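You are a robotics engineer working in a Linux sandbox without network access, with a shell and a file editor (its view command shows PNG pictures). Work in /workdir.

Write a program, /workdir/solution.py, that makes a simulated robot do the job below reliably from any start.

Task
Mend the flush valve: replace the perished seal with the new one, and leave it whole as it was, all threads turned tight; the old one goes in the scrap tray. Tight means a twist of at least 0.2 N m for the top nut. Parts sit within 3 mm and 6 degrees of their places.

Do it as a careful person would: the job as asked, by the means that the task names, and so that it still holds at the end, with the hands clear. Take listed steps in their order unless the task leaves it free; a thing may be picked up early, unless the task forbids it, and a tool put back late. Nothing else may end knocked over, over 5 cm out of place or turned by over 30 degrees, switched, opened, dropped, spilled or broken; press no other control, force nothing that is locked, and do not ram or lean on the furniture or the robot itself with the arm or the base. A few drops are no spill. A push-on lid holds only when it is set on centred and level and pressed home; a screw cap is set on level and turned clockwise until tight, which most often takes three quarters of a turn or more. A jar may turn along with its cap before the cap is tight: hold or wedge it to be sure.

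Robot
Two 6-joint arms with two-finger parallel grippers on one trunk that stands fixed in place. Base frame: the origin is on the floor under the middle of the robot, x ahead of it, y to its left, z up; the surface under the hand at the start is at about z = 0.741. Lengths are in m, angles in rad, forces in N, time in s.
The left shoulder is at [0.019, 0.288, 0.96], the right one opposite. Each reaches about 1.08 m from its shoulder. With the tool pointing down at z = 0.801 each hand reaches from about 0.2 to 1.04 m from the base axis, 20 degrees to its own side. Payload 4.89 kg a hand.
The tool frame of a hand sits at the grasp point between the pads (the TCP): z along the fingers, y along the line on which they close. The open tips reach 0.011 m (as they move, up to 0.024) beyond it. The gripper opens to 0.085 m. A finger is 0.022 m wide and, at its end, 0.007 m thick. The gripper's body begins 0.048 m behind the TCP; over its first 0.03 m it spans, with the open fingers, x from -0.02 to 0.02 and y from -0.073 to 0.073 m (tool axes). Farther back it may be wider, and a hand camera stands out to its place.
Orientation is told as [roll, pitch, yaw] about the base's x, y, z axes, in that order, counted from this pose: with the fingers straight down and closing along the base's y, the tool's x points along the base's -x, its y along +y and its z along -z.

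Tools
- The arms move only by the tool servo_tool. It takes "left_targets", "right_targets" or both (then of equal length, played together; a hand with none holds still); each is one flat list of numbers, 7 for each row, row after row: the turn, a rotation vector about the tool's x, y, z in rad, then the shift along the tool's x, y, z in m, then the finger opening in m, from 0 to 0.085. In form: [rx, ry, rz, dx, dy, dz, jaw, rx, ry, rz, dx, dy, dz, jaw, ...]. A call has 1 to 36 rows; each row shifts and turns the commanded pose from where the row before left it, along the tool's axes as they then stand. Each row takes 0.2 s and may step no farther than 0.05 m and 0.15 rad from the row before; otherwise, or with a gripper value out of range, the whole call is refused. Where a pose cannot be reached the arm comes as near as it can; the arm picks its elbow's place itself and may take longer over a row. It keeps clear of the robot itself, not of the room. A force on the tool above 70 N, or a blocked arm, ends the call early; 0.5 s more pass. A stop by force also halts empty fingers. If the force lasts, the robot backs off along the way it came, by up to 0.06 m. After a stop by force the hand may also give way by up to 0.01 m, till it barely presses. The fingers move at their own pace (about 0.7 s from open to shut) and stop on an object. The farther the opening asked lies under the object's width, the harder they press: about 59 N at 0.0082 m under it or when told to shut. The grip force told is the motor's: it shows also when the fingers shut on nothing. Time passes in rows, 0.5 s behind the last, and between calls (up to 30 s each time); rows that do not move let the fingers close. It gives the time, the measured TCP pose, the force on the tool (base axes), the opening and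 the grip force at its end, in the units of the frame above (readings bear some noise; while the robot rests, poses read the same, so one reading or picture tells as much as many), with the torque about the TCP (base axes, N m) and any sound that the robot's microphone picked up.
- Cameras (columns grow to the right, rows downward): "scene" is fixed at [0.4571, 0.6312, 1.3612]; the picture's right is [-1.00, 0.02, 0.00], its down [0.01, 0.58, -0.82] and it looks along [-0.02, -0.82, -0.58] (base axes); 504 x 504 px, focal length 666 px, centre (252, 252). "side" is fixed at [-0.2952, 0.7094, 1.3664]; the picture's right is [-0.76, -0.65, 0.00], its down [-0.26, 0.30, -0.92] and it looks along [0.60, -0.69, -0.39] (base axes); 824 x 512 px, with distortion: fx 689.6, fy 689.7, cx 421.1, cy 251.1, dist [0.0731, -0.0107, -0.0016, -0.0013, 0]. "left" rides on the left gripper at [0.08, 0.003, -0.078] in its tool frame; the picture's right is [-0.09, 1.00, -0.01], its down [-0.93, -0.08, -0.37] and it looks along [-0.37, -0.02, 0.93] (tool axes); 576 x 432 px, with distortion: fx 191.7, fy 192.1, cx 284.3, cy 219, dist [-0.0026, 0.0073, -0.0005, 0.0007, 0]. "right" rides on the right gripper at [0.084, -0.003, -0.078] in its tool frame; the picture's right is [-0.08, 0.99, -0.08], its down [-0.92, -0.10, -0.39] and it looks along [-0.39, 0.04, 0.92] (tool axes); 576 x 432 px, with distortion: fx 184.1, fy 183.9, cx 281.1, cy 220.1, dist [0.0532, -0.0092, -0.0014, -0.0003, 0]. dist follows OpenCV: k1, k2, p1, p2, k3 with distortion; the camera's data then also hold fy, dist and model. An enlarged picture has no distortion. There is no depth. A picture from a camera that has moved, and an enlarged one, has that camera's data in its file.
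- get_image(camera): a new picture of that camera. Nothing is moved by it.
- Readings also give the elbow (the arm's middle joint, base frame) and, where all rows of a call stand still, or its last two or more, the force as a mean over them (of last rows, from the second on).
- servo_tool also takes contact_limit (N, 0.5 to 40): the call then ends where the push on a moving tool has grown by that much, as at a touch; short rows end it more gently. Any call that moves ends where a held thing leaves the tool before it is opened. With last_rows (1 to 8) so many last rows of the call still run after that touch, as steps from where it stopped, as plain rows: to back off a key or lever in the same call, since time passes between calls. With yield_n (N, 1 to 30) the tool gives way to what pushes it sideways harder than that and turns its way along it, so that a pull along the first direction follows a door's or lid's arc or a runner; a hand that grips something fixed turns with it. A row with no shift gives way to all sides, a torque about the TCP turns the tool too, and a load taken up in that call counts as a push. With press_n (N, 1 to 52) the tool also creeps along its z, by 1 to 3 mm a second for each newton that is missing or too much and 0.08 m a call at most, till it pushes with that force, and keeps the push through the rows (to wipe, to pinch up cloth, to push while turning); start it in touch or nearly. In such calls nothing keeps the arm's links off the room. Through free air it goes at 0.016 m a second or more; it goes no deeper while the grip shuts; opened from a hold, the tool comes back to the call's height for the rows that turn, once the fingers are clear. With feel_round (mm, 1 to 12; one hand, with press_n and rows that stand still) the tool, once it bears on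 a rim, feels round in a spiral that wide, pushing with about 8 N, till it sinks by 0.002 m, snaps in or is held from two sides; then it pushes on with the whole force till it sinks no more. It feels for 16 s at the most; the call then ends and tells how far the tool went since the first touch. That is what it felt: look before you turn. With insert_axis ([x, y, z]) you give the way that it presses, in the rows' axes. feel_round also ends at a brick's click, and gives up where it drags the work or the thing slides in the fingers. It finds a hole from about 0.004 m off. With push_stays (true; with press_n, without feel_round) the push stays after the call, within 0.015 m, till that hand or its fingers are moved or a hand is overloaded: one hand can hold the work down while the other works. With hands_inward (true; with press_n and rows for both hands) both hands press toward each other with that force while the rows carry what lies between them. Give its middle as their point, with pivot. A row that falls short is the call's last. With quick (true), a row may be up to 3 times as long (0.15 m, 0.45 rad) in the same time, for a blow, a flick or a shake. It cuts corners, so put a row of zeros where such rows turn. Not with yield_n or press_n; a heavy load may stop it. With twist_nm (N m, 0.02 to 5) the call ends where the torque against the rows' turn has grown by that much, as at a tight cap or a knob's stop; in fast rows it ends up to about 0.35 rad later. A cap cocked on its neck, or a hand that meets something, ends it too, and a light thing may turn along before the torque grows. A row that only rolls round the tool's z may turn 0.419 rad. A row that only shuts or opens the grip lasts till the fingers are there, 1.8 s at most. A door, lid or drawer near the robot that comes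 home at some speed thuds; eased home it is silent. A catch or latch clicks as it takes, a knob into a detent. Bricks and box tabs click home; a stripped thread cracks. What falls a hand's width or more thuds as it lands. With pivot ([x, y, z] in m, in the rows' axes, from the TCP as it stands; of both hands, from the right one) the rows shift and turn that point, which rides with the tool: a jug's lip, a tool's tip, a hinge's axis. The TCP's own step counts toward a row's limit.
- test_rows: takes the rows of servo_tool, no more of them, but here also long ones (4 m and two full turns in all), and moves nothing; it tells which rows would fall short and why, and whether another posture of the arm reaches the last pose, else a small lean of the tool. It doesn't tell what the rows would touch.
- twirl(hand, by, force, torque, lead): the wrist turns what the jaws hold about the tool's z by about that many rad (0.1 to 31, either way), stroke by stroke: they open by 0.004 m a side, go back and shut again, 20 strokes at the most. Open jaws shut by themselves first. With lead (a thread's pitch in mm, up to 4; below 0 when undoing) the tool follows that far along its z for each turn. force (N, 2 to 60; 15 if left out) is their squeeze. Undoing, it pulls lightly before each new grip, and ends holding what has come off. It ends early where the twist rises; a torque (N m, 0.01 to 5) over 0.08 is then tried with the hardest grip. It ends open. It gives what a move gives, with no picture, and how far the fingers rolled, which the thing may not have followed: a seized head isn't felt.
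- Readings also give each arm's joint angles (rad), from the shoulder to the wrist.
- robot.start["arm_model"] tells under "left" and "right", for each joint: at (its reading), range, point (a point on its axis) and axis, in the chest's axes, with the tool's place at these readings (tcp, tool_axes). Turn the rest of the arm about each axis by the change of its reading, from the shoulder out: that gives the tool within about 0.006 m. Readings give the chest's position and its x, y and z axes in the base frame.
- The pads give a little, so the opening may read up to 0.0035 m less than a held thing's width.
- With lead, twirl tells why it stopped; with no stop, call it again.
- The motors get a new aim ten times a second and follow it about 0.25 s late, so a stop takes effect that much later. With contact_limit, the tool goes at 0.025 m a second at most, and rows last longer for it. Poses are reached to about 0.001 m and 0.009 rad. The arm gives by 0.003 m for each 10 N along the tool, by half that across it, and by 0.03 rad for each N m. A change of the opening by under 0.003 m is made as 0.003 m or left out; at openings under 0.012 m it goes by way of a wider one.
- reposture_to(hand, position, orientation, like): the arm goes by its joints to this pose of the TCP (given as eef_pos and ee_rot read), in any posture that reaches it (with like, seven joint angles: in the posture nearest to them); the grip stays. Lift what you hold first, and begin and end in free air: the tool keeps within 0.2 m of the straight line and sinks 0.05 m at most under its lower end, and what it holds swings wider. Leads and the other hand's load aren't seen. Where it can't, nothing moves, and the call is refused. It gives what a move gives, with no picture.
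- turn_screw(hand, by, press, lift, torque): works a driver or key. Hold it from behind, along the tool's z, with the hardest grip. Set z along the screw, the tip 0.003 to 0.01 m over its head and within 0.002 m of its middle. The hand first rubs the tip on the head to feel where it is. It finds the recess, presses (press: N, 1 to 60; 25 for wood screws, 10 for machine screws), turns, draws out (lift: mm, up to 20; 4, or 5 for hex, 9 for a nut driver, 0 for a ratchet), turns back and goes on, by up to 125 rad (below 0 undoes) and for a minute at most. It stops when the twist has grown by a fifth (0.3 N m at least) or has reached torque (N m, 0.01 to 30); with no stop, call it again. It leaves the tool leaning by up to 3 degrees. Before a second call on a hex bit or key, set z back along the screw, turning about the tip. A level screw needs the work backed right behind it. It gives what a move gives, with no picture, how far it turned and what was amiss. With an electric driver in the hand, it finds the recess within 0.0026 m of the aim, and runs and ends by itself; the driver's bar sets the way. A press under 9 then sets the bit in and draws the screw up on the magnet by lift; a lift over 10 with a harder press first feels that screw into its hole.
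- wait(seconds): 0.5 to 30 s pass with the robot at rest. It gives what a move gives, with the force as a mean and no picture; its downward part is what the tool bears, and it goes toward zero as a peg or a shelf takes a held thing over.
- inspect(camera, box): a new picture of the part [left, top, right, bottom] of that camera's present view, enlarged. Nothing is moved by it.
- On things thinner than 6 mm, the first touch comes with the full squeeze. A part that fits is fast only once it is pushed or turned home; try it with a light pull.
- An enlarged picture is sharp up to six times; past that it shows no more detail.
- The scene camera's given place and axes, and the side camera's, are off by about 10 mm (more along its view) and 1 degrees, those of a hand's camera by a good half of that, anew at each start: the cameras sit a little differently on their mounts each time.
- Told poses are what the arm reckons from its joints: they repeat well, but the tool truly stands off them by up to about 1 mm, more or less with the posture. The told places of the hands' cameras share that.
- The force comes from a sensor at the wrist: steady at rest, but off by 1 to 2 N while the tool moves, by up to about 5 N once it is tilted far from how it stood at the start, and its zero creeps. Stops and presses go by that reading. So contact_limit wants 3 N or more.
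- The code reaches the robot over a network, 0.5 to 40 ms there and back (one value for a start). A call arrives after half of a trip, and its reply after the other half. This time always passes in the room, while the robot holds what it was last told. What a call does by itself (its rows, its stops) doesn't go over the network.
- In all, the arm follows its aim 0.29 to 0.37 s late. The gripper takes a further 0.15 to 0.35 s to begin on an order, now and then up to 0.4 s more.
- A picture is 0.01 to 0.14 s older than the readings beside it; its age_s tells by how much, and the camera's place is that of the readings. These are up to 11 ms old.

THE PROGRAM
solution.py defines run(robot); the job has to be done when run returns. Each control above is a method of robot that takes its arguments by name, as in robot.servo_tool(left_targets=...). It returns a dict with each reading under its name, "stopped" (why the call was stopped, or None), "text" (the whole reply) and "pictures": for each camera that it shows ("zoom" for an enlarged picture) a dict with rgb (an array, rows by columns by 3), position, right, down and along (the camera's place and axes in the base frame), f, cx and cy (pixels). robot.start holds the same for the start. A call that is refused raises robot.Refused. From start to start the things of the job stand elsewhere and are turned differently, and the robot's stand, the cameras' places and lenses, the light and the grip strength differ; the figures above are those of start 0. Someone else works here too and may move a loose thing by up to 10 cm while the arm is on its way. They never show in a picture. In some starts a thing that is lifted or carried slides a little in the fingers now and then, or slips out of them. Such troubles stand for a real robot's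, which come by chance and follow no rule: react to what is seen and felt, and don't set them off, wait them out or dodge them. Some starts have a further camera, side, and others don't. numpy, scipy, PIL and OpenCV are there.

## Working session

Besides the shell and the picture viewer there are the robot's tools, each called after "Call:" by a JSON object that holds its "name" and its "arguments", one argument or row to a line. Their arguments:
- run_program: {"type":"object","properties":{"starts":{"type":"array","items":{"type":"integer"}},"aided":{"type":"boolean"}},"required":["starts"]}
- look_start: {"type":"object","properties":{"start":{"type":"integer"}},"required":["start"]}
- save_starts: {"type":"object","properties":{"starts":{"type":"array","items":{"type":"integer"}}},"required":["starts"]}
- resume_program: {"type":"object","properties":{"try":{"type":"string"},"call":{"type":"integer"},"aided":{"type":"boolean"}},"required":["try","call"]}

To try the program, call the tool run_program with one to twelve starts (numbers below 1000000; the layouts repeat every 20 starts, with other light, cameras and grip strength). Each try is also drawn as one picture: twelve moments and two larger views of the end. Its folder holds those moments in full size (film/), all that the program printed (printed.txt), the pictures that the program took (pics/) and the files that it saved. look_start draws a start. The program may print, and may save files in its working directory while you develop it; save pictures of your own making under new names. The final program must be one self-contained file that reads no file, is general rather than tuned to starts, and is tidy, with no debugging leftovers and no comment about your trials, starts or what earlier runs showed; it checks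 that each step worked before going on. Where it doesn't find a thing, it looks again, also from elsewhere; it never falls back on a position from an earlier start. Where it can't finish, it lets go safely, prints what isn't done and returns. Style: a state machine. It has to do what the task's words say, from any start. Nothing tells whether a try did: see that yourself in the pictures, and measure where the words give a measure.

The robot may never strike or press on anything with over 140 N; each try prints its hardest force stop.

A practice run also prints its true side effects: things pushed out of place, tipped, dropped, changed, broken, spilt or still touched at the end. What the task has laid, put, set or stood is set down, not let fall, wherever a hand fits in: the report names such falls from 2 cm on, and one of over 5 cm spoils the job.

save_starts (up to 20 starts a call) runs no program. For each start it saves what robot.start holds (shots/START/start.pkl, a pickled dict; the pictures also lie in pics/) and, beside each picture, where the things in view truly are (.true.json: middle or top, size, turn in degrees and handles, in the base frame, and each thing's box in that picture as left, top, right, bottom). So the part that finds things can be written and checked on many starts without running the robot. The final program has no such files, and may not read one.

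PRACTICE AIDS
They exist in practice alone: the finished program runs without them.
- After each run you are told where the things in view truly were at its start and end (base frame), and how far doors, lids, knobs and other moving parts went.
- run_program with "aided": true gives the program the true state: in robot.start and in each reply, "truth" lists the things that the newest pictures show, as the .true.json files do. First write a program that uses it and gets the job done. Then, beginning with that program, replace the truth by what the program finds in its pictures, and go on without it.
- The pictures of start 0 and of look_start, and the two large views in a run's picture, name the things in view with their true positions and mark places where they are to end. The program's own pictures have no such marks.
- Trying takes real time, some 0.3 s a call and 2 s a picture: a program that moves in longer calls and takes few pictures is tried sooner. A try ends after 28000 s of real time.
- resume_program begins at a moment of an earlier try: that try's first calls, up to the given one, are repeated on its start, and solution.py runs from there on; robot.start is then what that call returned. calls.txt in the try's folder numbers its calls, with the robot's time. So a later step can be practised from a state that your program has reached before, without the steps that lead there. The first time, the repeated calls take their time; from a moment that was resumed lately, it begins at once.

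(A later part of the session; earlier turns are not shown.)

```bash
cd /workdir; wc -l src/*; cat src/c_job.py | head -520
```

```text
  594 src/a_vision.py
  272 src/b_hand.py
 1006 src/c_job.py
 1872 total


# ---------------------------------------------------------------- the bench

@dataclass(frozen=True)
class Kind:
    """How a part is made and how it is held. Heights count from its foot."""
    colour: str
    patch: float            # height of the middle of what has that colour
    radius: float
    height: float
    seat: float             # how far its foot lies over the valve's foot
    width: float            # where the fingers grip it
    opening: float          # of the jaws on their way to it
    lean: float             # of the hand
    hold: float             # height of the held point
    depth: tuple            # where that point lies in the tool's frame

    @property
    def hover(self):
        """How far over their hold the fingers are clear of it."""
        return max(0.04, self.height - self.hold + 0.035)


SEAL = Kind("blue", 0.005, 0.028, 0.006, 0.022, 0.055, 0.072, 0.58, 0.003, (0.002, 0, 0.013))
KINDS = {
    "nut": Kind("red", 0.011, 0.015, 0.018, 0.118, 0.0295, 0.045, 0.0, 0.003, (0, 0, 0.0237)),
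    "housing": Kind("plain", 0.06, 0.037, 0.11, 0.008, 0.074, WIDE, 0.3, 0.08, (0, 0, 0)),
    "tube": Kind("green", 0.053, 0.025, 0.068, 0.028, 0.022, 0.045, 0.3, 0.058, (0, 0, 0.012)),
    "old seal": replace(SEAL, colour="plain"),
    "new seal": SEAL,
}
FLAT_SEAL = replace(SEAL, lean=0.0, depth=(0, 0, 0.016))
BY_FLOAT = replace(KINDS["tube"], width=0.05, opening=0.07, hold=0.014, depth=(0, 0, 0.015))
TIPPING_LEAN = 0.58                 # of the hand that takes a fallen part to stand it up
SCREWING_LEAN = 0.12                # the most at which the wrist can turn the nut
LEEWAY = 0.011                      # that the hand keeps from other things where it can
ROD_TOP, ROD_WIDTH = 0.128, 0.008
PITCH = 1.25 * MM / (2 * np.pi)     # of the thread, per radian
TRAY_FLOOR = 0.004
BOARD_FRONT, BOARD_SIDE = 0.19, 0.29    # how far the board reaches from the valve
STROKE = 5.2                        # of the wrist, in rad
TIGHT = 0.35                        # N m, with a margin over the 0.2 N m asked for

# Headings in rad, inward from the board's x axis: for handling and from the side.
HANDY, SIDEWAYS = 0.7, 1.45

# Wished places on the board, ahead of the valve and to its left: for parts to wait, and for
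# each hand to stand a part up.
PARKING = {"nut": (-0.12, -0.13), "housing": (-0.14, 0.0), "tube": (-0.135, 0.16)}
OPEN_GROUND = {"left": (-0.06, 0.18), "right": (-0.12, 0.0)}

# Where a hand waits: ahead of the valve and out to its own side.
STANDBY_SITES = (-0.1, 0.3), (0.06, 0.33), (-0.13, 0.37)

# Looks that calibrate a camera: heading, lean, distance back from the valve, height over it.
CALIBRATION_LOOKS = [(0.5, 0.58, 0.03, 0.2), (1.2, 0.6, 0.14, 0.21), (1.6, 0.5, 0.03, 0.2),
                     (2.1, 0.0, 0.03, 0.2), (-0.7, 0.0, 0.03, 0.2), (0.0, 0.4, 0.07, 0.23)]


def kind_of(part):
    """How a part is held as it lies: a fallen tube by its float, if that covers its stem."""
    return BY_FLOAT if part.slide > 0.005 and part.tilt > FALLEN else KINDS[part.name]


def postures(view, part, spot, ground):
    """The ways a part may stand, lie or stand on its head where a view shows its colour."""
    kind, standing = KINDS[part.name], replace(part.upright(), slide=0.0)
    standing = standing.moved(spot - standing.at(kind.patch))
    tilt = 0.55 if "seal" in part.name else np.pi / 2
    raised = view.cast(view.project(spot), ground + part.scale * kind.radius * np.sin(tilt))
    guesses = [standing, *(standing.moved(raised - spot, fall, spot) for fall in ring(tilt, 8))]
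    if part.name in ("housing", "tube"):
        capsized = replace(standing.capsized(kind.height), slide=FLOAT_PLAY * (part.name == "tube"))
        guesses += [capsized, *(capsized.moved(0, fall, spot) for fall in ring(0.7, 8))]
    return guesses


class Bench:
    """What is known of the things on the board, and the skills to look at and handle them."""

    def __init__(self, robot):
        self.left, self.right = self.hands = Hand(robot, "left"), Hand(robot, "right")
        self.base = None            # the valve's plate; its axes are those of the board
        self.parts = {}             # where each part was last seen or left
        self.tray = None
        self.board_view = None
        self.at_rod = False         # whether the left fingers are round the rod
        self.setbacks = 0           # in the present step
        self.blocked = []           # headings at which the fingers did not get round a part

    # -- places

    def site(self, x, y, z=0.0):
        return self.base.foot + self.base.axes @ [x, y, z]

    def heading(self, hand, inward):
        return self.base.yaw - hand.sign * inward

    def headings(self, hand, inward):
        """Headings that suit a hand, from the one asked for outward."""
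        angles = sorted(inward + np.arange(-16, 17) * 0.2, key=lambda angle: abs(angle - inward))
        span = 2.35 if self.blocked else 1.75
        return [self.heading(hand, angle) for angle in angles if abs(angle) < span]

    def seated(self, name):
        return replace(self.base, name=name, foot=self.base.at(KINDS[name].seat))

    @property
    def rod_top(self):
        return self.base.at(ROD_TOP)

    def on_rod(self, body):
        return apart(body.foot, self.base.foot) < 0.01 and body.foot[2] < self.rod_top[2] + 0.002

    def stance(self, hand, target, inward, lean, back, height):
        """A pose that faces a target from some way back, at a height over the board."""
        heading = self.heading(hand, inward)
        point = at_height(target, self.base.foot[2] + height) - back * bearing(heading)
        return Pose(point, attitude(heading, lean))

    def watch_post(self, hand):
        """The pose from which a hand watches the valve and leaves room for the other one."""
        poses = [self.stance(hand, self.base.foot, inward, 0.62, 0.15, 0.19)
                 for inward in np.arange(np.pi / 2 - HANDY, 1.6, 0.05)]
        return next(filter(hand.at_ease, poses), poses[-1])

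    def grasp(self, body, heading, extra_lean=0.0):
        """The pose that holds a part. A seal without room under it is taken from above."""
        kind = KINDS[body.name]
        low = body.foot[2] < self.base.foot[2] + 0.007
        if "seal" in body.name and not self.on_rod(body) and (low or self.setbacks):
            kind = FLAT_SEAL
        axes = turn(turn_between(UP, body.axis)) @ attitude(heading, kind.lean + extra_lean)
        return Pose(body.at(kind.hold) - axes @ kind.depth, axes)

    def grasps(self, hand, body, inward):
        """Poses that hold a part; first come handy ones whose jaws close on the level."""
        kind, headings = kind_of(body), self.headings(hand, inward)
        if body.name == "old seal" and self.on_rod(body):
            headings = self.headings(hand, SIDEWAYS)[:3]    # both hands fit only face to face
        if body.tilt < FALLEN:
            leans = (0.0,) if "seal" in body.name else (0.0, 0.35)
            poses = [self.grasp(body, heading, lean) for lean in leans for heading in headings]
            return sorted(poses, key=lambda pose: max(abs(pose.axes[2, 1]), 0.12))
        if body.lying:
            footward, hold = angle_of(-body.axis), max(kind.hold, kind.height / 2)
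            ways = [] if kind is BY_FLOAT else [(footward, TIPPING_LEAN)]
            ways += [(footward, 0.0), (footward + np.pi, 0.0)]
        else:
            hold = min(kind.height - kind.hold, kind.height / 2, 0.025)
            ways = sorted([(heading, TIPPING_LEAN) for heading in headings],
                          key=lambda way: max(abs(attitude(*way)[:, 1] @ body.axis), 0.12))
        waist = body.at(kind.hold + body.slide if kind is BY_FLOAT else hold)
        depth = kind.depth[2] - 0.003
        return [Pose(waist - depth * attitude(*way)[:, 2], attitude(*way)) for way in ways]

    def parts_but(self, name):
        return [part for part in self.parts.values()
                if part.name != name and not self.holder_of(part.name)]

    @staticmethod
    def room_between(name, place, part):
        return apart(place, part.underside) - KINDS[name].radius - KINDS[part.name].radius

    def obstacles(self, but):
        """Middle of the top and radius of each thing, but for one part."""
        things = [(self.base.at(0.136), 0.015), (self.base.at(0.022), 0.025),
                  (self.base.at(0.008), 0.07)]
        things += [(part.at(KINDS[part.name].height), KINDS[part.name].radius)
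                   for part in self.parts_but(but)]
        if self.tray is not None:
            things.append((self.tray + 0.025 * UP, 0.07))
        return things

    def clearance(self, pose, name, place):
        """How far the hand, as a few balls, keeps from all but a part and what is at its place."""
        half = KINDS[name].opening / 2
        finger = ((half, 0.01, 0.014), (0.025 + half / 2, -0.025, 0.02),
                  (0.043 + half / 4, -0.055, 0.022))
        balls = np.array([[0.08, 0, -0.078, 0.025], [0, 0, -0.1, 0.04], [0, 0, -0.17, 0.055]]
                         + [[0, side * y, z, size] for side in (-1, 1) for y, z, size in finger])
        middles = pose.place(balls[:, :3])
        return min((np.maximum(apart(middles, top) - radius, middles[:, 2] - top[2])
                    - balls[:, 3]).min()
                   for top, radius in self.obstacles(name) if apart(top, place) > 0.5 * radius)

    def best_pose(self, hand, name, place, poses):
        """Of some poses for handling a part at a place, an early one that is clear and in reach."""
        leeway = LEEWAY + 1.5 * MM * (self.setbacks % 4)
        lack = np.array([max(0.0, leeway - self.clearance(pose, name, place)) for pose in poses])
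        costs = np.arange(len(poses)) + (lack / (1.3 * MM)) ** 2
        for heading in self.blocked:
            costs += [100 * (abs(wrap(pose.heading - heading, np.pi)) < 0.5) for pose in poses]
        for index in np.argsort(costs):
            if hand.reaches(*self.route(hand, poses[index])):
                return poses[index]
        raise OutOfReach(f"the {hand.side} hand does not reach the place of the {name}")

    def delivery(self, hand, place, headings):
        """The best pose for resting the load on a place."""
        poses = [hand.bringing(place, heading) for heading in headings]
        return self.best_pose(hand, hand.load.name, place, poses)

    def bare_spot(self, name, wish):
        """A place on the bare board, near a wished one, with room for a part."""
        radius, view = KINDS[name].radius, self.board_view.blurred()
        spots = grid(self.base.place(np.array([*wish, 0])), 0.25, 0.01)
        pixels = view.project(spots[:, None] + np.vstack([ring(radius / 2), ring(radius + 0.008)]))
        cluttered = np.where(view.holds(pixels), np.maximum(*foreign(view.sample(pixels))), 0.5)
        cost = apart(spots, spots.mean(0)) + 0.3 * cluttered.mean(1)
        for top, size in self.obstacles(name):
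            cost += 5 * np.maximum(0, size + radius + 0.02 - apart(spots, top))
        for part in self.parts_but(name):
            cost += 300 * np.maximum(0, 0.07 - self.room_between(name, spots, part)) ** 2
        ahead, aside, _ = ((spots - self.base.foot) @ self.base.axes / self.base.scale).T
        cost += 5 * np.maximum(0, ahead - wish[0])
        overhang = np.maximum(-ahead - BOARD_FRONT, np.abs(aside) - BOARD_SIDE) + radius
        cost += 10 * np.maximum(0, overhang + 0.012)
        cost += 2 * np.maximum(0, np.abs(apart(spots, self.left.shoulder) - 0.59) - 0.17)
        return spots[cost.argmin()]

    # -- moving

    def holder_of(self, name):
        return next((hand for hand in self.hands if hand.load and hand.load.name == name), None)

    def other(self, hand):
        return self.right if hand is self.left else self.left

    def route(self, hand, goal):
        """The way to a goal, over everything that stands on the board."""
        here = hand.aim
        if apart(here.point, goal.point) < 0.006 and np.abs(here.axes - goal.axes).max() < 0.1:
            return [goal]
        droop = np.linalg.norm(hand.load.foot) if hand.load else 0.0
        cruise = self.rod_top[2] + max(0.055, droop + 0.018)
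        return [Pose(at_height(pose.point, cruise), pose.axes)
                for pose in (here, goal) if pose.point[2] < cruise - 0.002] + [goal]

    def travel(self, hand, goal, warily=False):
        """Go to a goal; warily, the last stretch ends at a touch."""
        *way, _ = self.route(hand, goal)
        if warily:
            hand.move(*way)
            if hand.follow(hand.path([goal], 0.005), contact_limit=4):
                raise Setback(f"the {hand.side} hand met something on its way down")
            way = []
        hand.move(*way, goal, step=0.02 if hand.load else 0.04, rest=2)
        if np.linalg.norm(hand.pose.point - goal.point) > 0.015:
            raise Setback(f"the {hand.side} hand did not get where it was sent")

    def stand_by(self, hand, busy=None):
        """Take a hand out of the way of work at the valve, or at another place."""
        busy = self.base.foot if busy is None else busy
        goals = [self.stance(hand, self.site(x, y * hand.sign), HANDY, 0.3, 0.0, 0.27)
                 for x, y in STANDBY_SITES]
        for goal in sorted(goals, key=lambda goal: -min(apart(goal.point, busy), 0.2)):
            if np.linalg.norm(hand.aim.point - goal.point) < 0.02:
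                return
            if hand.reaches(*self.route(hand, goal)):
                break
        hand.move(*self.route(hand, goal))

    def watch(self, hand):
        self.travel(hand, self.watch_post(hand))

    def make_room(self, hand, place=None):
        self.stand_by(self.other(hand), place)

    # -- looking

    def view_of(self, hand, body, slack):
        view = hand.look(body.clouds(), slack + 0.006)
        view.screens = [finger for each in self.hands if apart(each.pose.point, body.foot) < 0.1
                        for finger in each.fingers_before(view, body.foot)]
        return view

    def both_views(self, body):
        return [self.view_of(hand, body, 0.01) for hand in self.hands]

    def fit(self, view, guess, slack):
        """Match a part within some slack of a guess, by the plainest pose that will do."""
        middle, swing = guess.at(KINDS[guess.name].height / 2), 30 * slack
        found = match([view], [guess], AXES * slack, [swing * UP] * int(guess.tilt > 0.1), middle)
        if guess.name == "tube" and guess.lying and slack > 0.005 and 0.35 < found.support < 0.8:
            found = with_float_slid(view, found)
        if abs(np.sin(2 * guess.tilt)) > 0.5 and found.support > 0.4:
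            found = match([view], found.bodies, AXES * 0.005, 0.15 * found.body.axes.T[:2], middle)
        if found.support < 0.7:
            tilts = swing * guess.axes.T[:2]
            tilted = match([view], [guess], AXES * slack, tilts, middle, rounds=4)
            if tilted.support > max(0.6, found.support + 0.15):
                found = tilted
        mounted, under = self.on_rod(found.body), found.body.underside
        ground = self.seated(guess.name).foot[2] if mounted else self.base.foot[2]
        if under[2] < ground + 0.0025 and not (mounted and guess.name == "nut"):
            resting = found.body.moved(view.cast(view.project(under), ground) - under)
            resting = match([view], [resting], LEVEL * 0.004)
            if resting.support > found.support - 0.2 or under[2] < ground - 0.018:
                found = resting
        if guess.name == "old seal":
            holed = mounted or shows_hole(view, found.body, SEAL.height)
            found.support *= holed and shows_brown(view, found.body)
        return found

    def detailed(self, view, body):
        """A matched part, put right by what its outline does not tell."""
        if body.name == "nut" and not self.on_rod(body):
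            return right_way_round(view, body)
        return self.centred([view], body)

    def recognise(self, hand, guess, slack=0.012):
        """The part as it lies within some slack of a guess, or None."""
        view = self.view_of(hand, guess, slack)
        found = self.fit(view, guess, slack)
        if found.support < (0.6 if slack > 0.005 else 0.4):
            return None
        return self.detailed(view, found.body)

    @staticmethod
    def centred(views, body):
        """The body itself, or the tube's own middle: the float lies loose round it."""
        if body.name != "tube":
            return body
        bare = replace(body, name="bare tube")
        return replace(match(views, [bare], LEVEL * 0.003, rounds=2).body, name="tube")

    def lookouts(self, hand, target):
        """Take the hand to one place after another from which it sees round a target."""
        for look in ((HANDY, 0.2, 0.01, 0.23), (1.5, 0.2, 0.06, 0.28), (0.0, 0.2, 0.04, 0.28),
                     (HANDY, 0.3, 0.15, 0.35)):
            pose = self.stance(hand, target, *look)
            if hand.reaches(*self.route(hand, pose)):
                self.travel(hand, pose)
                yield hand.look()

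    def leads(self, view, last):
        """For each place where a wide view hints at a lost part, the ways it may lie there."""
        name, kind, seat = last.name, KINDS[last.name], self.seated(last.name)
        if apart(last.foot, seat.foot) < 0.05:
            top = min(last.foot[2], self.rod_top[2])
            heights = np.linspace(top, max(seat.foot[2], top - 0.045), 4)
            on_rod = [replace(seat, foot=at_height(seat.foot, z)) for z in heights]
            yield on_rod if "seal" in name else [seat]
        points = grid(self.base.at(kind.patch), 0.42, 0.004)
        if kind.colour == "plain":
            view.screens = clouds_of([*self.parts_but(name), self.seated("new seal")])
        points = points[view.shows(points) & ((points - seat.foot) @ seat.axes[:, 0] < 0.13)]
        if not len(points):
            return
        if name == "old seal":
            scores = roundness(view, points, 1.2 * kind.radius)
        else:
            scores = patchiness(view, points, kind.colour, kind.width / 2)
        for spot in best_spots(points, scores, 0.02, 4):
            yield postures(view, last, spot, self.base.foot[2])

    def oddity(self, body):
        """What speaks against a match: that it is tilted, or that it hangs in the air."""
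        aloft = body.underside[2] > self.base.foot[2] + 0.009 and not self.on_rod(body)
        return 0.05 * (body.tilt > 0.001) + 0.12 * (aloft and "seal" not in body.name)

    def search(self, first, last):
        """Find a part that is not where it was last seen, with one hand first."""
        best, part, valve = 0.62, None, self.base.foot
        for hand, target in ((first, last.foot), (self.other(first), valve), (first, valve)):
            self.make_room(hand, target)
            for wide in self.lookouts(hand, target):
                for guesses in self.leads(wide, last):
                    view = hand.look(clouds_of(guesses), 0.026)
                    for guess in guesses:
                        found = self.fit(view, guess, 0.02)
                        merit = found.support - self.oddity(found.body)
                        if merit > best:
                            best, part = merit, self.detailed(view, found.body)
                    if best > 0.72:
                        return part
        if not part:
            raise Setback(f"the {last.name} is nowhere to be seen")
        return part

    def find_tray(self, hand):
        known = [] if self.tray is None else [self.tray]
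        for target in known + [self.site(0, -0.2), self.site(0, 0.2)]:
            for view in self.lookouts(hand, target):
                found = see_tray(view, target)
                if found is not None and apart(found, self.base.foot) > 0.09:
                    self.tray = found
                    return
        raise Setback("the scrap tray is nowhere to be seen")

    def review_load(self, hand, views):
        """Measure anew how the load lies in the fingers."""
        pose, body = hand.pose, hand.held
        x, y, z = pose.axes.T
        pivot = body.at(KINDS[body.name].hold)
        for slack in (0.004, 0.014):
            found = match(views, [body], [slack * x, 0.002 * y, slack * z],
                          [20 * slack * y, 0.03 * bearing(pose.heading)], pivot)
            if found.support > 0.75:
                break
        if found.support < 0.5:
            raise Setback(f"the {body.name} does not show in the fingers")
        hand.held = self.centred(views, found.body)

    def check_base(self, hand):
        """See that the bare base still sits flat between its battens, and just where."""
        bodies = [self.base, replace(self.base, name="rod")]
        view = hand.look(clouds_of(bodies))
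        found = match([view], bodies, AXES * 0.003, LEVEL * 0.03)
        if found.support < 0.6 or found.body.tilt > 0.04:
            raise Setback("the valve's base does not sit flat in its place")

    # -- handling

    def approach(self, hand, name, inward=HANDY):
        """Bring the open fingers round a part, looking again on the way."""
        for _ in range(4):
            part = self.parts[name]
            hover, hand.jaw = KINDS[name].hover, kind_of(part).opening
            self.make_room(hand, part.foot)
            pose = self.best_pose(hand, name, part.foot, self.grasps(hand, part, inward))
            cramped = self.clearance(pose, name, part.foot) < LEEWAY
            self.travel(hand, pose.raised(hover), warily=cramped)
            seen = self.recognise(hand, part)
            self.parts[name] = seen or self.search(hand, part)
            if seen and seen.axis @ part.axis > 0.98 and kind_of(seen) is kind_of(part):
                break
        else:
            self.blocked.append(pose.heading)
            raise Setback(f"the {name} does not show from close by")
        goal = pose.following(part, seen)
        hand.settle(goal.raised(hover))
        if hand.feel(-hover * UP) and hand.pose.point[2] > goal.point[2] + 0.003:
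            self.blocked.append(goal.heading)
            raise Setback(f"the fingers met something on their way to the {name}")
        self.blocked.clear()
        seen = self.recognise(hand, seen, 0.005)
        self.parts[name] = seen or self.parts[name]
        if not seen or seen.axis @ part.axis < 0.9:
            raise Setback(f"the {name} does not lie between the fingers as it should")
        hand.settle(pose.following(part, seen))

    def clear_round(self, name):
        """Move taller parts away from one that they crowd."""
        for other in ("housing", "tube"):
            part = self.parts[other]
            if (KINDS[other].height > KINDS[name].height and not self.on_rod(part)
                    and self.room_between(name, self.parts[name].underside, part) < 0.045):
                self.pick(self.left, other)
                self.set_down(self.left, self.bare_spot(other, PARKING[other]))

    def take(self, hand, name, inward):
        """Grip a part with a hand or, if that does not reach, with the other. Tells which."""
        if self.setbacks:
            self.clear_round(name)
        try:
            self.approach(hand, name, inward)
        except OutOfReach:
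            hand = self.other(hand)
            self.approach(hand, name, inward)
        hand.shut(kind_of(self.parts[name]).width * self.base.scale)
        hand.held = self.parts[name]
        return hand

    def pick(self, hand, name, inward=HANDY):
        """Take a part. One that lies far off or has fallen over is first stood on open ground."""
        for _ in range(5):
            taker = self.holder_of(name) or self.take(hand, name, inward)
            lean = taker.upright_lean
            workable = abs(lean) < SCREWING_LEAN if name == "nut" else -0.7 < lean < MAX_LEAN
            if taker is hand and workable:
                return
            if self.on_rod(taker.held):
                self.leave(taker, taker.held)
                break
            spot = self.bare_spot(name, OPEN_GROUND[taker.side])
            if kind_of(taker.held) is BY_FLOAT:
                self.home_float(taker, spot)
            self.set_down(taker, spot, SIDEWAYS if -1.9 < lean < -MAX_LEAN else -SIDEWAYS)
        raise Setback(f"the {hand.side} hand does not get the {name} upright")

    def home_float(self, hand, spot):
        """Tip a tube that is held by its float flange up, so that it slides home."""
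        lean = hand.upright_lean - np.copysign(2.7, hand.upright_lean)
        poses = [Pose(spot + 0.2 * UP, attitude(heading, lean))
                 for heading in self.headings(hand, np.copysign(SIDEWAYS, lean))]
        self.make_room(hand, spot)
        self.travel(hand, self.best_pose(hand, "tube", spot, poses))
        hand.load = replace(hand.load, foot=hand.load.at(hand.load.slide), slide=0.0)

    def lift_off(self, hand):
        """Raise the load straight up until it clears the rod."""
        hand.lift(max(0.0, self.rod_top[2] + 0.018 - hand.held.foot[2]), step=0.012)

    def set_down(self, hand, spot, inward=HANDY):
        """Lower the load onto a spot until it, or the fingers, touch, and let go."""
        self.make_room(hand, spot)
        pose = self.delivery(hand, spot, self.headings(hand, inward))
        self.travel(hand, pose.raised(0.045))
        self.review_load(hand, [self.view_of(hand, hand.held, 0.012)])
        self.travel(hand, hand.bringing(spot + 0.04 * UP, pose.heading))
        touched = hand.feel(-0.046 * UP)
        part = hand.held if hand.held.tilt > FALLEN else hand.held.upright()
        tips = hand.pose.place(np.array([[x, 0, tip_reach(hand.gap)] for x in (-0.011, 0.011)]))
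        if not touched or min(part.underside[2], *tips[:, 2]) > spot[2] + 0.007:
            raise Setback(f"the {part.name} did not come down on its spot")
        self.leave(hand, part.moved((spot - part.underside) * UP))

    def leave(self, hand, body):
        """Let go of a part that now stands, and rise until the fingers clear it."""
        self.parts[body.name] = body
        hand.let_go(hand.gap + 0.012)
        hand.lift(KINDS[body.name].hover, step=0.02)

    def offer(self, heading=None):
        """Hold the left hand's load upright just over the rod, as both cameras see it."""
        hand, post = self.left, self.watch_post(self.right)
        if apart(hand.held.foot, self.base.foot) > 0.01:
```

```bash
cd /workdir; sed -n 520,1010p src/c_job.py
```

```text
        if apart(hand.held.foot, self.base.foot) > 0.01:
            self.make_room(hand)
        if heading is None:
            across = self.heading(hand, 0) - post.heading + np.pi / 2
            seat = self.seated(hand.load.name).foot
            heading = self.delivery(hand, seat, self.headings(hand, across)[:9]).heading
        self.travel(hand, hand.bringing(self.rod_top + 0.018 * UP, heading))
        self.travel(self.right, post)
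        for _ in range(4):
            views = [hand.look(clouds_of([hand.held, self.base])),
                     self.right.look([*hand.held.clouds(), self.rod_top], 0.02)]
            for view in views:
                view.screens = hand.fingers_before(view, hand.held.foot)
            self.review_load(hand, views)
            self.track_base(views)
            before = hand.held
            hand.settle(hand.bringing(self.rod_top + 0.008 * UP, heading))
            if apart(before.foot, self.rod_top) < 0.003 and before.tilt < 0.04:
                return
        raise Setback(f"the {hand.load.name} does not line up with the rod")

    def track_base(self, views):
        """The base has some play between its battens, so its rod is looked for each time."""
        load = self.left.held
        stack = filter(self.on_rod, self.parts_but(load.name))
        plate = match(views, [self.base], LEVEL * 0.003, screens=clouds_of([load, *stack])).body
        rod = replace(plate, name="rod end")
        rod = match(views, [rod], LEVEL * 0.0015, screens=load.clouds(), spacing=0.7 * MM).body
        self.base = replace(self.base, foot=rod.foot)

    def lower_over_rod(self, hand):
        """Lower the load to its seat and let go; where it catches, try again close by."""
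        seat = self.seated(hand.load.name)
        start, home = hand.pose, seat.foot[2] + 0.0022
        for offset in np.vstack([np.zeros(3), ring(1.4 * MM, 6), ring(2.8 * MM, 10)]):
            if offset.any():
                hand.lift(0.003)
                hand.settle(Pose(at_height(start.point + offset, hand.pose.point[2]), start.axes))
            hand.feel((seat.foot[2] - 0.005 - hand.held.foot[2]) * UP, force=6)
            if hand.held.foot[2] > home and not offset.any():
                self.review_load(hand, self.both_views(hand.held))
            if hand.held.foot[2] < home:
                self.leave(hand, hand.held.upright())
                return
        raise Setback(f"the {seat.name} does not go down to its seat")

    def slide_seal(self, hand, height, holder=None):
        """Slide the held seal along the rod, which it hugs, until its foot is at a height."""
        sliding, sense = False, np.sign(height - hand.held.foot[2])
        for _ in range(14):
            before = hand.held.foot[2]
            way = sense * (height - before)
            if way < 0.002:
                return
            if abs(hand.push) > 58:
                break
            if holder:
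                holder.press(np.clip(8 - hand.push, 25, 58))
            stride = way - 0.005 if sliding else min(0.008, (64 - abs(hand.push)) * GIVE)
            stride = min(way, max(stride, 0.003))
            hand.lift(sense * stride, step=0.006)
            sliding = abs(hand.held.foot[2] - before) > 0.6 * stride
        raise Setback(f"the {hand.load.name} does not slide along the rod")

    def hold_rod(self, height):
        """Grip the rod from the side with the left hand's fingertips."""
        hand = self.left
        heading = self.heading(hand, SIDEWAYS)
        axes = attitude(heading, 0.85)
        pose = Pose(at_height(self.base.foot, height) - 0.021 * axes[:, 2], axes)
        before = pose.shifted(-0.045 * bearing(heading))
        hand.jaw = 0.022
        self.travel(hand, before)
        hand.settle(before)
        self.at_rod = True
        if hand.feel(pose.point - before.point, force=6):
            raise Setback("the fingers met something on their way to the rod")
        hand.settle(pose)
        hand.shut(ROD_WIDTH * self.base.scale)

    def release_rod(self):
        hand = self.left
        if hand.grips():
            hand.press(0)
        hand.let_go(0.017)
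        hand.move(hand.aim.shifted(-0.045 * bearing(hand.aim.heading)), step=0.02)
        self.at_rod = False

    def nut_lifts_off(self, hand):
        """Raise the gripped nut a little; if the valve hangs on it, put it down again."""
        start, housing = hand.aim, self.seated("housing")
        for _ in range(3):
            hand.lift(0.003)
            if hand.push < -1.0:
                break
        else:
            view = self.view_of(hand, housing, 0.012)
            found = match([view], [housing], AXES * [0.002, 0.002, 0.011])
            if found.body.foot[2] < housing.foot[2] + 0.004:
                return True
        hand.move(start, step=0.004)
        return False

    def reach_nut(self):
        """Bring the left fingers round the nut. Tells whether it sits on the rod."""
        hand = self.left
        self.approach(hand, "nut", self.heading(hand, 0) - hand.neutral(self.base.foot))
        return self.on_rod(self.parts["nut"]) and self.parts["nut"].tilt < FALLEN

    def regrip_nut(self, hand, roll):
        """Open, roll the wrist to this far clockwise of its middle and grip the nut again."""
        nut = self.seated("nut")
        nut = nut.moved(max(0.0, self.parts["nut"].foot[2] - nut.foot[2]) * UP)
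        heading = hand.neutral(nut.foot) - roll
        hand.let_go(0.04)
        hand.roll(wrap(hand.aim.heading - hand.neutral(nut.foot)) + roll, hand.aim.point)
        hand.settle(self.grasp(nut, heading))
        hand.shut(KINDS["nut"].width * nut.scale)

    def turn_nut(self, hand, angle, **limit):
        """Turn the gripped nut clockwise along its thread. Tells whether the limit ended it."""
        middle = hand.neutral(self.base.foot)
        before = wrap(hand.pose.heading - middle)
        axis = hand.aim.place(hand.load.foot) if hand.load else hand.aim.point
        stopped = hand.roll(angle, axis, -PITCH * angle, **limit)
        turned = before - wrap(hand.pose.heading - middle)
        self.parts["nut"] = self.parts["nut"].moved(-PITCH * turned * UP)
        return stopped


# ---------------------------------------------------------------- the job

class State(Enum):
    """The steps of the job in their order; each has a method of its name."""
    FIND_VALVE = "find the valve"
    MEASURE_VALVE = "measure the valve"
    SURVEY_BOARD = "find the new seal and the scrap tray"
    UNSCREW_NUT = "unscrew the nut"
    PARK_NUT = "set the nut aside"
    PARK_HOUSING = "take off the housing"
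    PARK_TUBE = "take off the tube and the float"
    PULL_SEAL = "pull off the old seal"
    SCRAP_SEAL = "put the old seal in the scrap tray"
    START_SEAL = "start the new seal on the rod"
    SEAT_SEAL = "push the new seal home"
    FIT_TUBE = "put back the tube and the float"
    FIT_HOUSING = "put back the housing"
    START_NUT = "start the nut on its thread"
    ALIGN_HOUSING = "turn the housing as it was"
    TIGHTEN_NUT = "tighten the nut"
    INSPECT = "inspect the work"

    @property
    def successor(self):
        states = [*State, None]
        return states[states.index(self) + 1]

    @property
    def essential(self):
        """Tell whether the later steps build on this one."""
        return self not in (State.SCRAP_SEAL, State.ALIGN_HOUSING)


class Job(Bench):
    """The state machine: a state that meets a setback is tried again from a safe pose."""

    ATTEMPTS = 9

    def __init__(self, robot):
        super().__init__(robot)
        self.refused = robot.Refused
        self.first_yaws = {}        # how each part was turned in the whole valve

    def run(self):
        state, undone = State.FIND_VALVE, list(State)
        while state:
            if self.attempt(state):
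                undone.remove(state)
                state = state.successor
            else:
                self.give_up()
                state = None if state.essential else state.successor
        if undone:
            print("Not done: " + "; ".join(state.value for state in undone))
        else:
            print("The valve is mended and the old seal is in the scrap tray.")

    def attempt(self, state):
        self.setbacks = 0
        while self.setbacks < self.ATTEMPTS:
            try:
                if self.setbacks:
                    self.recover()
                getattr(self, state.name.lower())()
                return True
            except (Setback, self.refused) as setback:
                print(f"Setback while trying to {state.value}: {setback}")
                self.setbacks += 1
        return False

    def recover(self):
        """Take the strain off, draw empty hands back and look for what has left the fingers."""
        lost = []
        for hand in reversed(self.hands):
            load, hand.load = hand.load, None
            hand.follow([hand.aim], rest=3)
            hand.load = load
            if load and not hand.grips():
                lost.append((hand, load.name))
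                self.parts[load.name] = hand.held.upright()
                hand.let_go(KINDS[load.name].opening)
            if hand.load and self.on_rod(hand.held):
                hand.press(0)
        if self.at_rod:
            self.release_rod()
        for hand in self.hands:
            if self.base and not hand.load:
                hand.let_go(hand.gap + 0.012 if hand.grips() else hand.jaw)
                hand.aim = hand.pose
                self.stand_by(hand)
        for hand, name in lost:
            self.parts[name] = self.search(hand, self.parts[name])

    def give_up(self):
        """Set down what is held and take the hands clear, as far as that goes."""
        for hand in self.hands:
            with suppress(Setback, self.refused):
                self.recover()
                if hand.load and not self.on_rod(hand.held):
                    self.set_down(hand, self.bare_spot(hand.load.name, OPEN_GROUND[hand.side]))
            if hand.load:
                with suppress(Setback, self.refused):
                    hand.feel((self.base.foot[2] - 0.02 - hand.held.foot[2]) * UP)
                with suppress(Setback, self.refused):
                    self.leave(hand, hand.held)
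        with suppress(Setback, self.refused):
            self.recover()

    # -- finding

    def find_valve(self):
        for point in (None, (0.45, 0.15), (0.65, 0.15), (0.35, 0.3)):
            for hand in self.hands:
                view = hand.first_view
                if point:
                    place = np.array([point[0], point[1] * hand.sign, TABLE_Z + 0.36])
                    hand.move(Pose(place, attitude(-0.5 * hand.sign, 0.2)), rest=2)
                    view = hand.look()
                for spot in valve_spots(view)[:2]:
                    close = hand.look([spot, spot + 0.14 * UP], 0.09)
                    plate = see_valve(close, spot)
                    if plate:
                        foot = close.cast(close.project(plate.foot), spot[2])
                        self.base = replace(plate.upright(), foot=foot)
                        return
        raise Setback("the valve is nowhere to be seen")

    def measure_valve(self):
        """Look at the valve from several sides; that gives its size and the cameras' errors."""
        sightings = {hand: self.sightings_of(hand) for hand in reversed(self.hands)}
        results = calibrate([sightings[hand] for hand in self.hands])
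        (base, mount_error), (other, _) = results
        if np.linalg.norm(base.foot - other.foot) > 0.006 or abs(base.scale - 1) > 0.15:
            raise Setback("the two cameras disagree about the valve")
        views = [view.corrected(mount_error) for view, _ in sightings[self.left]]
        self.base = base
        for hand, (plate, mount_error) in zip(self.hands, results):
            hand.mount_error, hand.bias = mount_error, base.foot - plate.foot
            hand.aim = hand.pose
        self.parts = {name: self.seated(name) for name in KINDS if name != "new seal"}
        self.parts["nut"] = match(views, [self.parts["nut"]], [0.005 * UP]).body
        self.parts["housing"] = see_pillars(views, self.parts["housing"])
        self.first_yaws = {name: part.yaw for name, part in self.parts.items()}

    def sightings_of(self, hand):
        self.make_room(hand)
        sights, foot = [], self.base.foot
        for look in CALIBRATION_LOOKS:
            pose = self.stance(hand, foot, *look)
            wrist = pose.place(-WRIST_LINKS[1] * UP)
            excess = max(0.0, apart(wrist, hand.shoulder) - 0.84)
            pose = pose.shifted(excess * bearing(angle_of(hand.shoulder - wrist)))
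            if len(sights) < 5 and hand.reaches(pose):
                self.travel(hand, pose)
                view = hand.look([foot + ring(0.065), foot + ring(0.03) + 0.13 * UP], 0.025)
                plate = see_valve(view, foot)
                if plate:
                    sights.append((view, plate))
        if len(sights) < 4:
            raise Setback(f"the {hand.side} camera does not show the valve well")
        return sights

    def survey_board(self):
        self.stand_by(self.left)
        self.find_tray(self.right)
        self.stand_by(self.right)
        self.board_view = self.left.look()
        guess = replace(self.base, name="new seal", foot=2 * self.base.foot - self.tray)
        self.parts["new seal"] = self.search(self.left, guess)

    # -- stripping

    def unscrew_nut(self):
        hand = self.left
        if not hand.load and not self.reach_nut():
            return
        for _ in range(14):
            self.regrip_nut(hand, STROKE / 2)
            self.turn_nut(hand, -STROKE)
            hand.held = self.parts["nut"]
            if self.nut_lifts_off(hand):
                return
        raise Setback("the nut does not come off")

    def park(self, name):
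        hand = self.left
        self.pick(hand, name)
        self.lift_off(hand)
        if name == "nut":
            hand.roll(wrap(hand.aim.heading - hand.neutral(hand.aim.point)), hand.aim.point)
        self.set_down(hand, self.bare_spot(name, PARKING[name]))
        part = self.parts[name]
        self.parts[name] = self.recognise(hand, part) or self.search(hand, part)

    def park_nut(self):
        self.park("nut")

    def park_housing(self):
        self.park("housing")

    def park_tube(self):
        self.park("tube")

    def pull_seal(self):
        """The base lies loose, so the left hand holds the rod: over the seal, then under it."""
        hand, top = self.right, self.rod_top[2]
        self.pick(hand, "old seal", SIDEWAYS)
        for hold, height in ((top - 0.012, top - 0.034),
                             (self.seated("old seal").foot[2] + 0.014, top + 0.02)):
            if self.on_rod(hand.held) and hand.held.foot[2] < height - 0.004:
                self.hold_rod(hold)
                self.slide_seal(hand, height, holder=self.left)
                hand.press(0)
                self.release_rod()
        self.watch(self.left)
        self.check_base(self.left)

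    def scrap_seal(self):
        hand = self.right
        self.make_room(hand)
        if hand.load or not self.seal_in_tray():
            self.pick(hand, "old seal")
            self.find_tray(hand)
            self.set_down(hand, self.tray + TRAY_FLOOR * UP)
            if not self.seal_in_tray():
                raise Setback("the old seal does not lie in the tray")

    def seal_in_tray(self):
        hand, seal = self.right, self.parts["old seal"]
        self.find_tray(hand)
        seal = self.parts["old seal"] = self.recognise(hand, seal, 0.02) or self.search(hand, seal)
        return apart(seal.foot, self.tray) < 0.045

    # -- building up

    def check_seated(self, name):
        """See with both cameras that a part sits in its place."""
        for hand in self.hands:
            self.watch(hand)
        views = self.both_views(self.parts[name])
        found = match(views, [self.parts[name]], AXES * 0.006, LEVEL * 0.05)
        self.parts[name] = self.centred(views, found.body).upright()
        off = np.abs(self.parts[name].foot - self.seated(name).foot)
        if found.support < 0.5 or found.body.tilt > 0.07 or any(off > [0.004, 0.004, 0.0025]):
            raise Setback(f"the {name} does not sit in its place")

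    def start_seal(self):
        """Start the seal on the rod; unless the grip will clear the rod all the way, let go."""
        hand = self.left
        self.pick(hand, "new seal")
        if self.on_rod(hand.held):
            on_axis = at_height(self.rod_top, hand.held.foot[2])
            hand.move(hand.bringing(on_axis, hand.pose.heading), step=0.002, rest=2)
        else:
            self.offer()
            hand.tare += hand.push
            hand.feel(-0.012 * UP)
        self.slide_seal(hand, self.rod_top[2] - 0.025)
        slid = np.linalg.norm(hand.load.at(SEAL.hold) - SEAL.depth)
        if slid > 0.003 or abs(hand.pose.lean - SEAL.lean) > 0.1:
            hand.press(0)
            self.leave(hand, hand.held.upright())

    def seat_seal(self):
        hand = self.left
        self.pick(hand, "new seal")
        self.slide_seal(hand, self.seated("new seal").foot[2] + 0.002)
        hand.feel(-0.012 * UP, force=10)
        hand.press(0)
        self.leave(hand, hand.held.upright())
        self.check_seated("new seal")

    def turned(self, part):
        return wrap(part.yaw - self.first_yaws[part.name])

    def put_back(self, name):
        """Put a part over the rod turned as it was, or else by whole quarter turns more."""
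        hand, handy = self.left, self.heading(self.left, HANDY)
        self.pick(hand, name, HANDY - self.turned(self.parts[name]))
        self.lift_off(hand)
        swing = wrap(hand.pose.heading - self.turned(hand.held) - handy)
        self.offer(handy + (swing if abs(swing) < 1.0 else wrap(swing, np.pi / 2)))
        self.lower_over_rod(hand)
        self.check_seated(name)

    def fit_tube(self):
        self.put_back("tube")

    def fit_housing(self):
        self.put_back("housing")

    def start_nut(self):
        hand = self.left
        self.pick(hand, "nut")
        if not self.on_rod(hand.held) or self.nut_lifts_off(hand):
            self.lift_off(hand)
            self.offer()
            if abs(hand.upright_lean) > SCREWING_LEAN:
                raise Setback("the nut has turned in the fingers")
            self.make_room(hand)
            back = wrap(hand.aim.heading - hand.neutral(self.base.foot)) - STROKE / 2
            hand.roll(back, hand.aim.place(hand.load.foot))
            hand.tare += hand.push
            if not hand.feel(-0.016 * UP):
                raise Setback("the nut did not meet the rod")
            hand.lift(-0.0015)
            self.turn_nut(hand, STROKE, twist_nm=0.15)
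            if self.nut_lifts_off(hand):
                raise Setback("the nut did not take the thread")
        self.leave(hand, hand.held.upright())

    def align_housing(self):
        """Turn the housing under the loose nut until its pillars stand as they did."""
        hand, seat = self.left, self.seated("housing")
        pose = self.best_pose(hand, "housing", seat.foot, [
            Pose(seat.at(0.098), attitude(heading, 0)) for heading in self.headings(hand, HANDY)])
        for _ in range(4):
            self.travel(hand, pose.raised(0.07))
            self.watch(self.right)
            housing = see_pillars([self.view_of(self.right, seat, 0.004)], seat)
            error = wrap(self.turned(housing), np.pi / 2)
            if abs(error) < 0.045:
                return
            hand.set_jaw(WIDE)
            hand.settle(pose.raised(0.03))
            if hand.feel(-0.03 * UP):
                raise Setback("the fingers met something on their way to the housing")
            hand.settle(pose)
            hand.shut(KINDS["housing"].width * seat.scale)
            hand.roll(error, hand.aim.point, rest=1, twist_nm=0.2)
            hand.let_go(WIDE)
            hand.lift(0.07, step=0.02)
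        raise Setback("the housing does not turn as it should")

    def tighten_nut(self):
        hand = self.left
        if not self.reach_nut():
            raise Setback("the nut is not on the rod")
        for _ in range(14):
            self.regrip_nut(hand, -STROKE / 2)
            slack = hand.twist
            if self.turn_nut(hand, STROKE - 0.3, twist_nm=0.1):
                for _ in range(10):
                    self.turn_nut(hand, 0.05, rest=1)
                    if hand.twist - slack > TIGHT:
                        self.leave(hand, self.seated("nut"))
                        return
        raise Setback("the nut does not come tight")

    def inspect(self):
        self.check_seated("nut")
        self.scrap_seal()
        self.stand_by(self.right)


def run(robot):
    Job(robot).run()
```

```bash
cd /workdir; cat runs/028_start2408/printed.txt | head -40; cat dev/ph.py; wc -l runs/028_start2408/log.txt; grep -n "STATE\|==" runs/028_start2408/log.txt | head -50
```

```text
Setback while trying to start the new seal on the rod: the left hand was stopped: stopped in row 19 (left hand): the held thing left the tool; the commanded pose is now the measured one
Setback while trying to put back the housing: the housing did not come down on its spot
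Setback while trying to put back the housing: the housing did not come down on its spot
Setback while trying to put back the housing: the housing did not come down on its spot
Setback while trying to put back the housing: the housing did not come down on its spot
Setback while trying to put back the housing: the housing did not come down on its spot
Setback while trying to put back the housing: the housing did not come down on its spot
Setback while trying to put back the housing: the housing did not come down on its spot
Setback while trying to put back the housing: the housing did not come down on its spot
Setback while trying to put back the housing: the housing did not come down on its spot
Not done: put back the housing; start the nut on its thread; turn the housing as it was; tighten the nut; inspect the work
import sys,glob,re
# ph.py RUN state [regex] [maxlines]
run=sorted(glob.glob('/workdir/runs/%s'%sys.argv[1]))[-1]; on=False; out=[]; n=0
for l in open(run+'/log.txt').read().split('\n'):
    m=re.match(r'(\d+) ',l)
    if m: n=int(m.group(1))
    if l.startswith('==') and 'recover' not in l: on=bool(re.search(sys.argv[2],l))
    if on and not re.match(r'\d+ pic \w+ ?$',l) and (len(sys.argv)<4 or re.search(sys.argv[3],l)): out.append((('' if m else '(%d)'%n)+re.sub(r'(?<=[ \[-])0\.','.',re.sub(' +',' ',l)))[:140])
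k=int(sys.argv[4]) if len(sys.argv)>4 else 50
print('\n'.join(out[:k] if k>0 else out[k:])); print('...%d more'%(len(out)-abs(k))) if len(out)>abs(k) else 0
611 runs/028_start2408/log.txt
1:== find_valve t0 real 0
4:== measure_valve t0 real 2
47:== survey_board t42 real 43
68:== unscrew_nut t52 real 54
140:== park_nut t166 real 288
153:== park_housing t181 real 307
179:== park_tube t207 real 343
210:== pull_seal t234 real 382
255:== scrap_seal t297 real 547
273:== start_seal t316 real 573
289:== recover t333 real 591
320:== start_seal t344 real 600
355:== seat_seal t383 real 663
382:== fit_tube t415 real 713
421:== fit_housing t451 real 773
479:== recover t507 real 843
484:== fit_housing t511 real 854
492:== recover t516 real 862
497:== fit_housing t520 real 874
505:== recover t525 real 881
510:== fit_housing t529 real 891
518:== recover t534 real 899
523:== fit_housing t538 real 909
531:== recover t544 real 917
536:== fit_housing t547 real 929
544:== recover t552 real 937
549:== fit_housing t556 real 948
557:== recover t562 real 957
562:== fit_housing t566 real 969
570:== recover t571 real 977
575:== fit_housing t575 real 988
583:== give_up t580 real 996
584:== recover t580 real 996
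598:== recover t598 real 1026
605:== recover t606 real 1031
611:== end t611 real 1035
```

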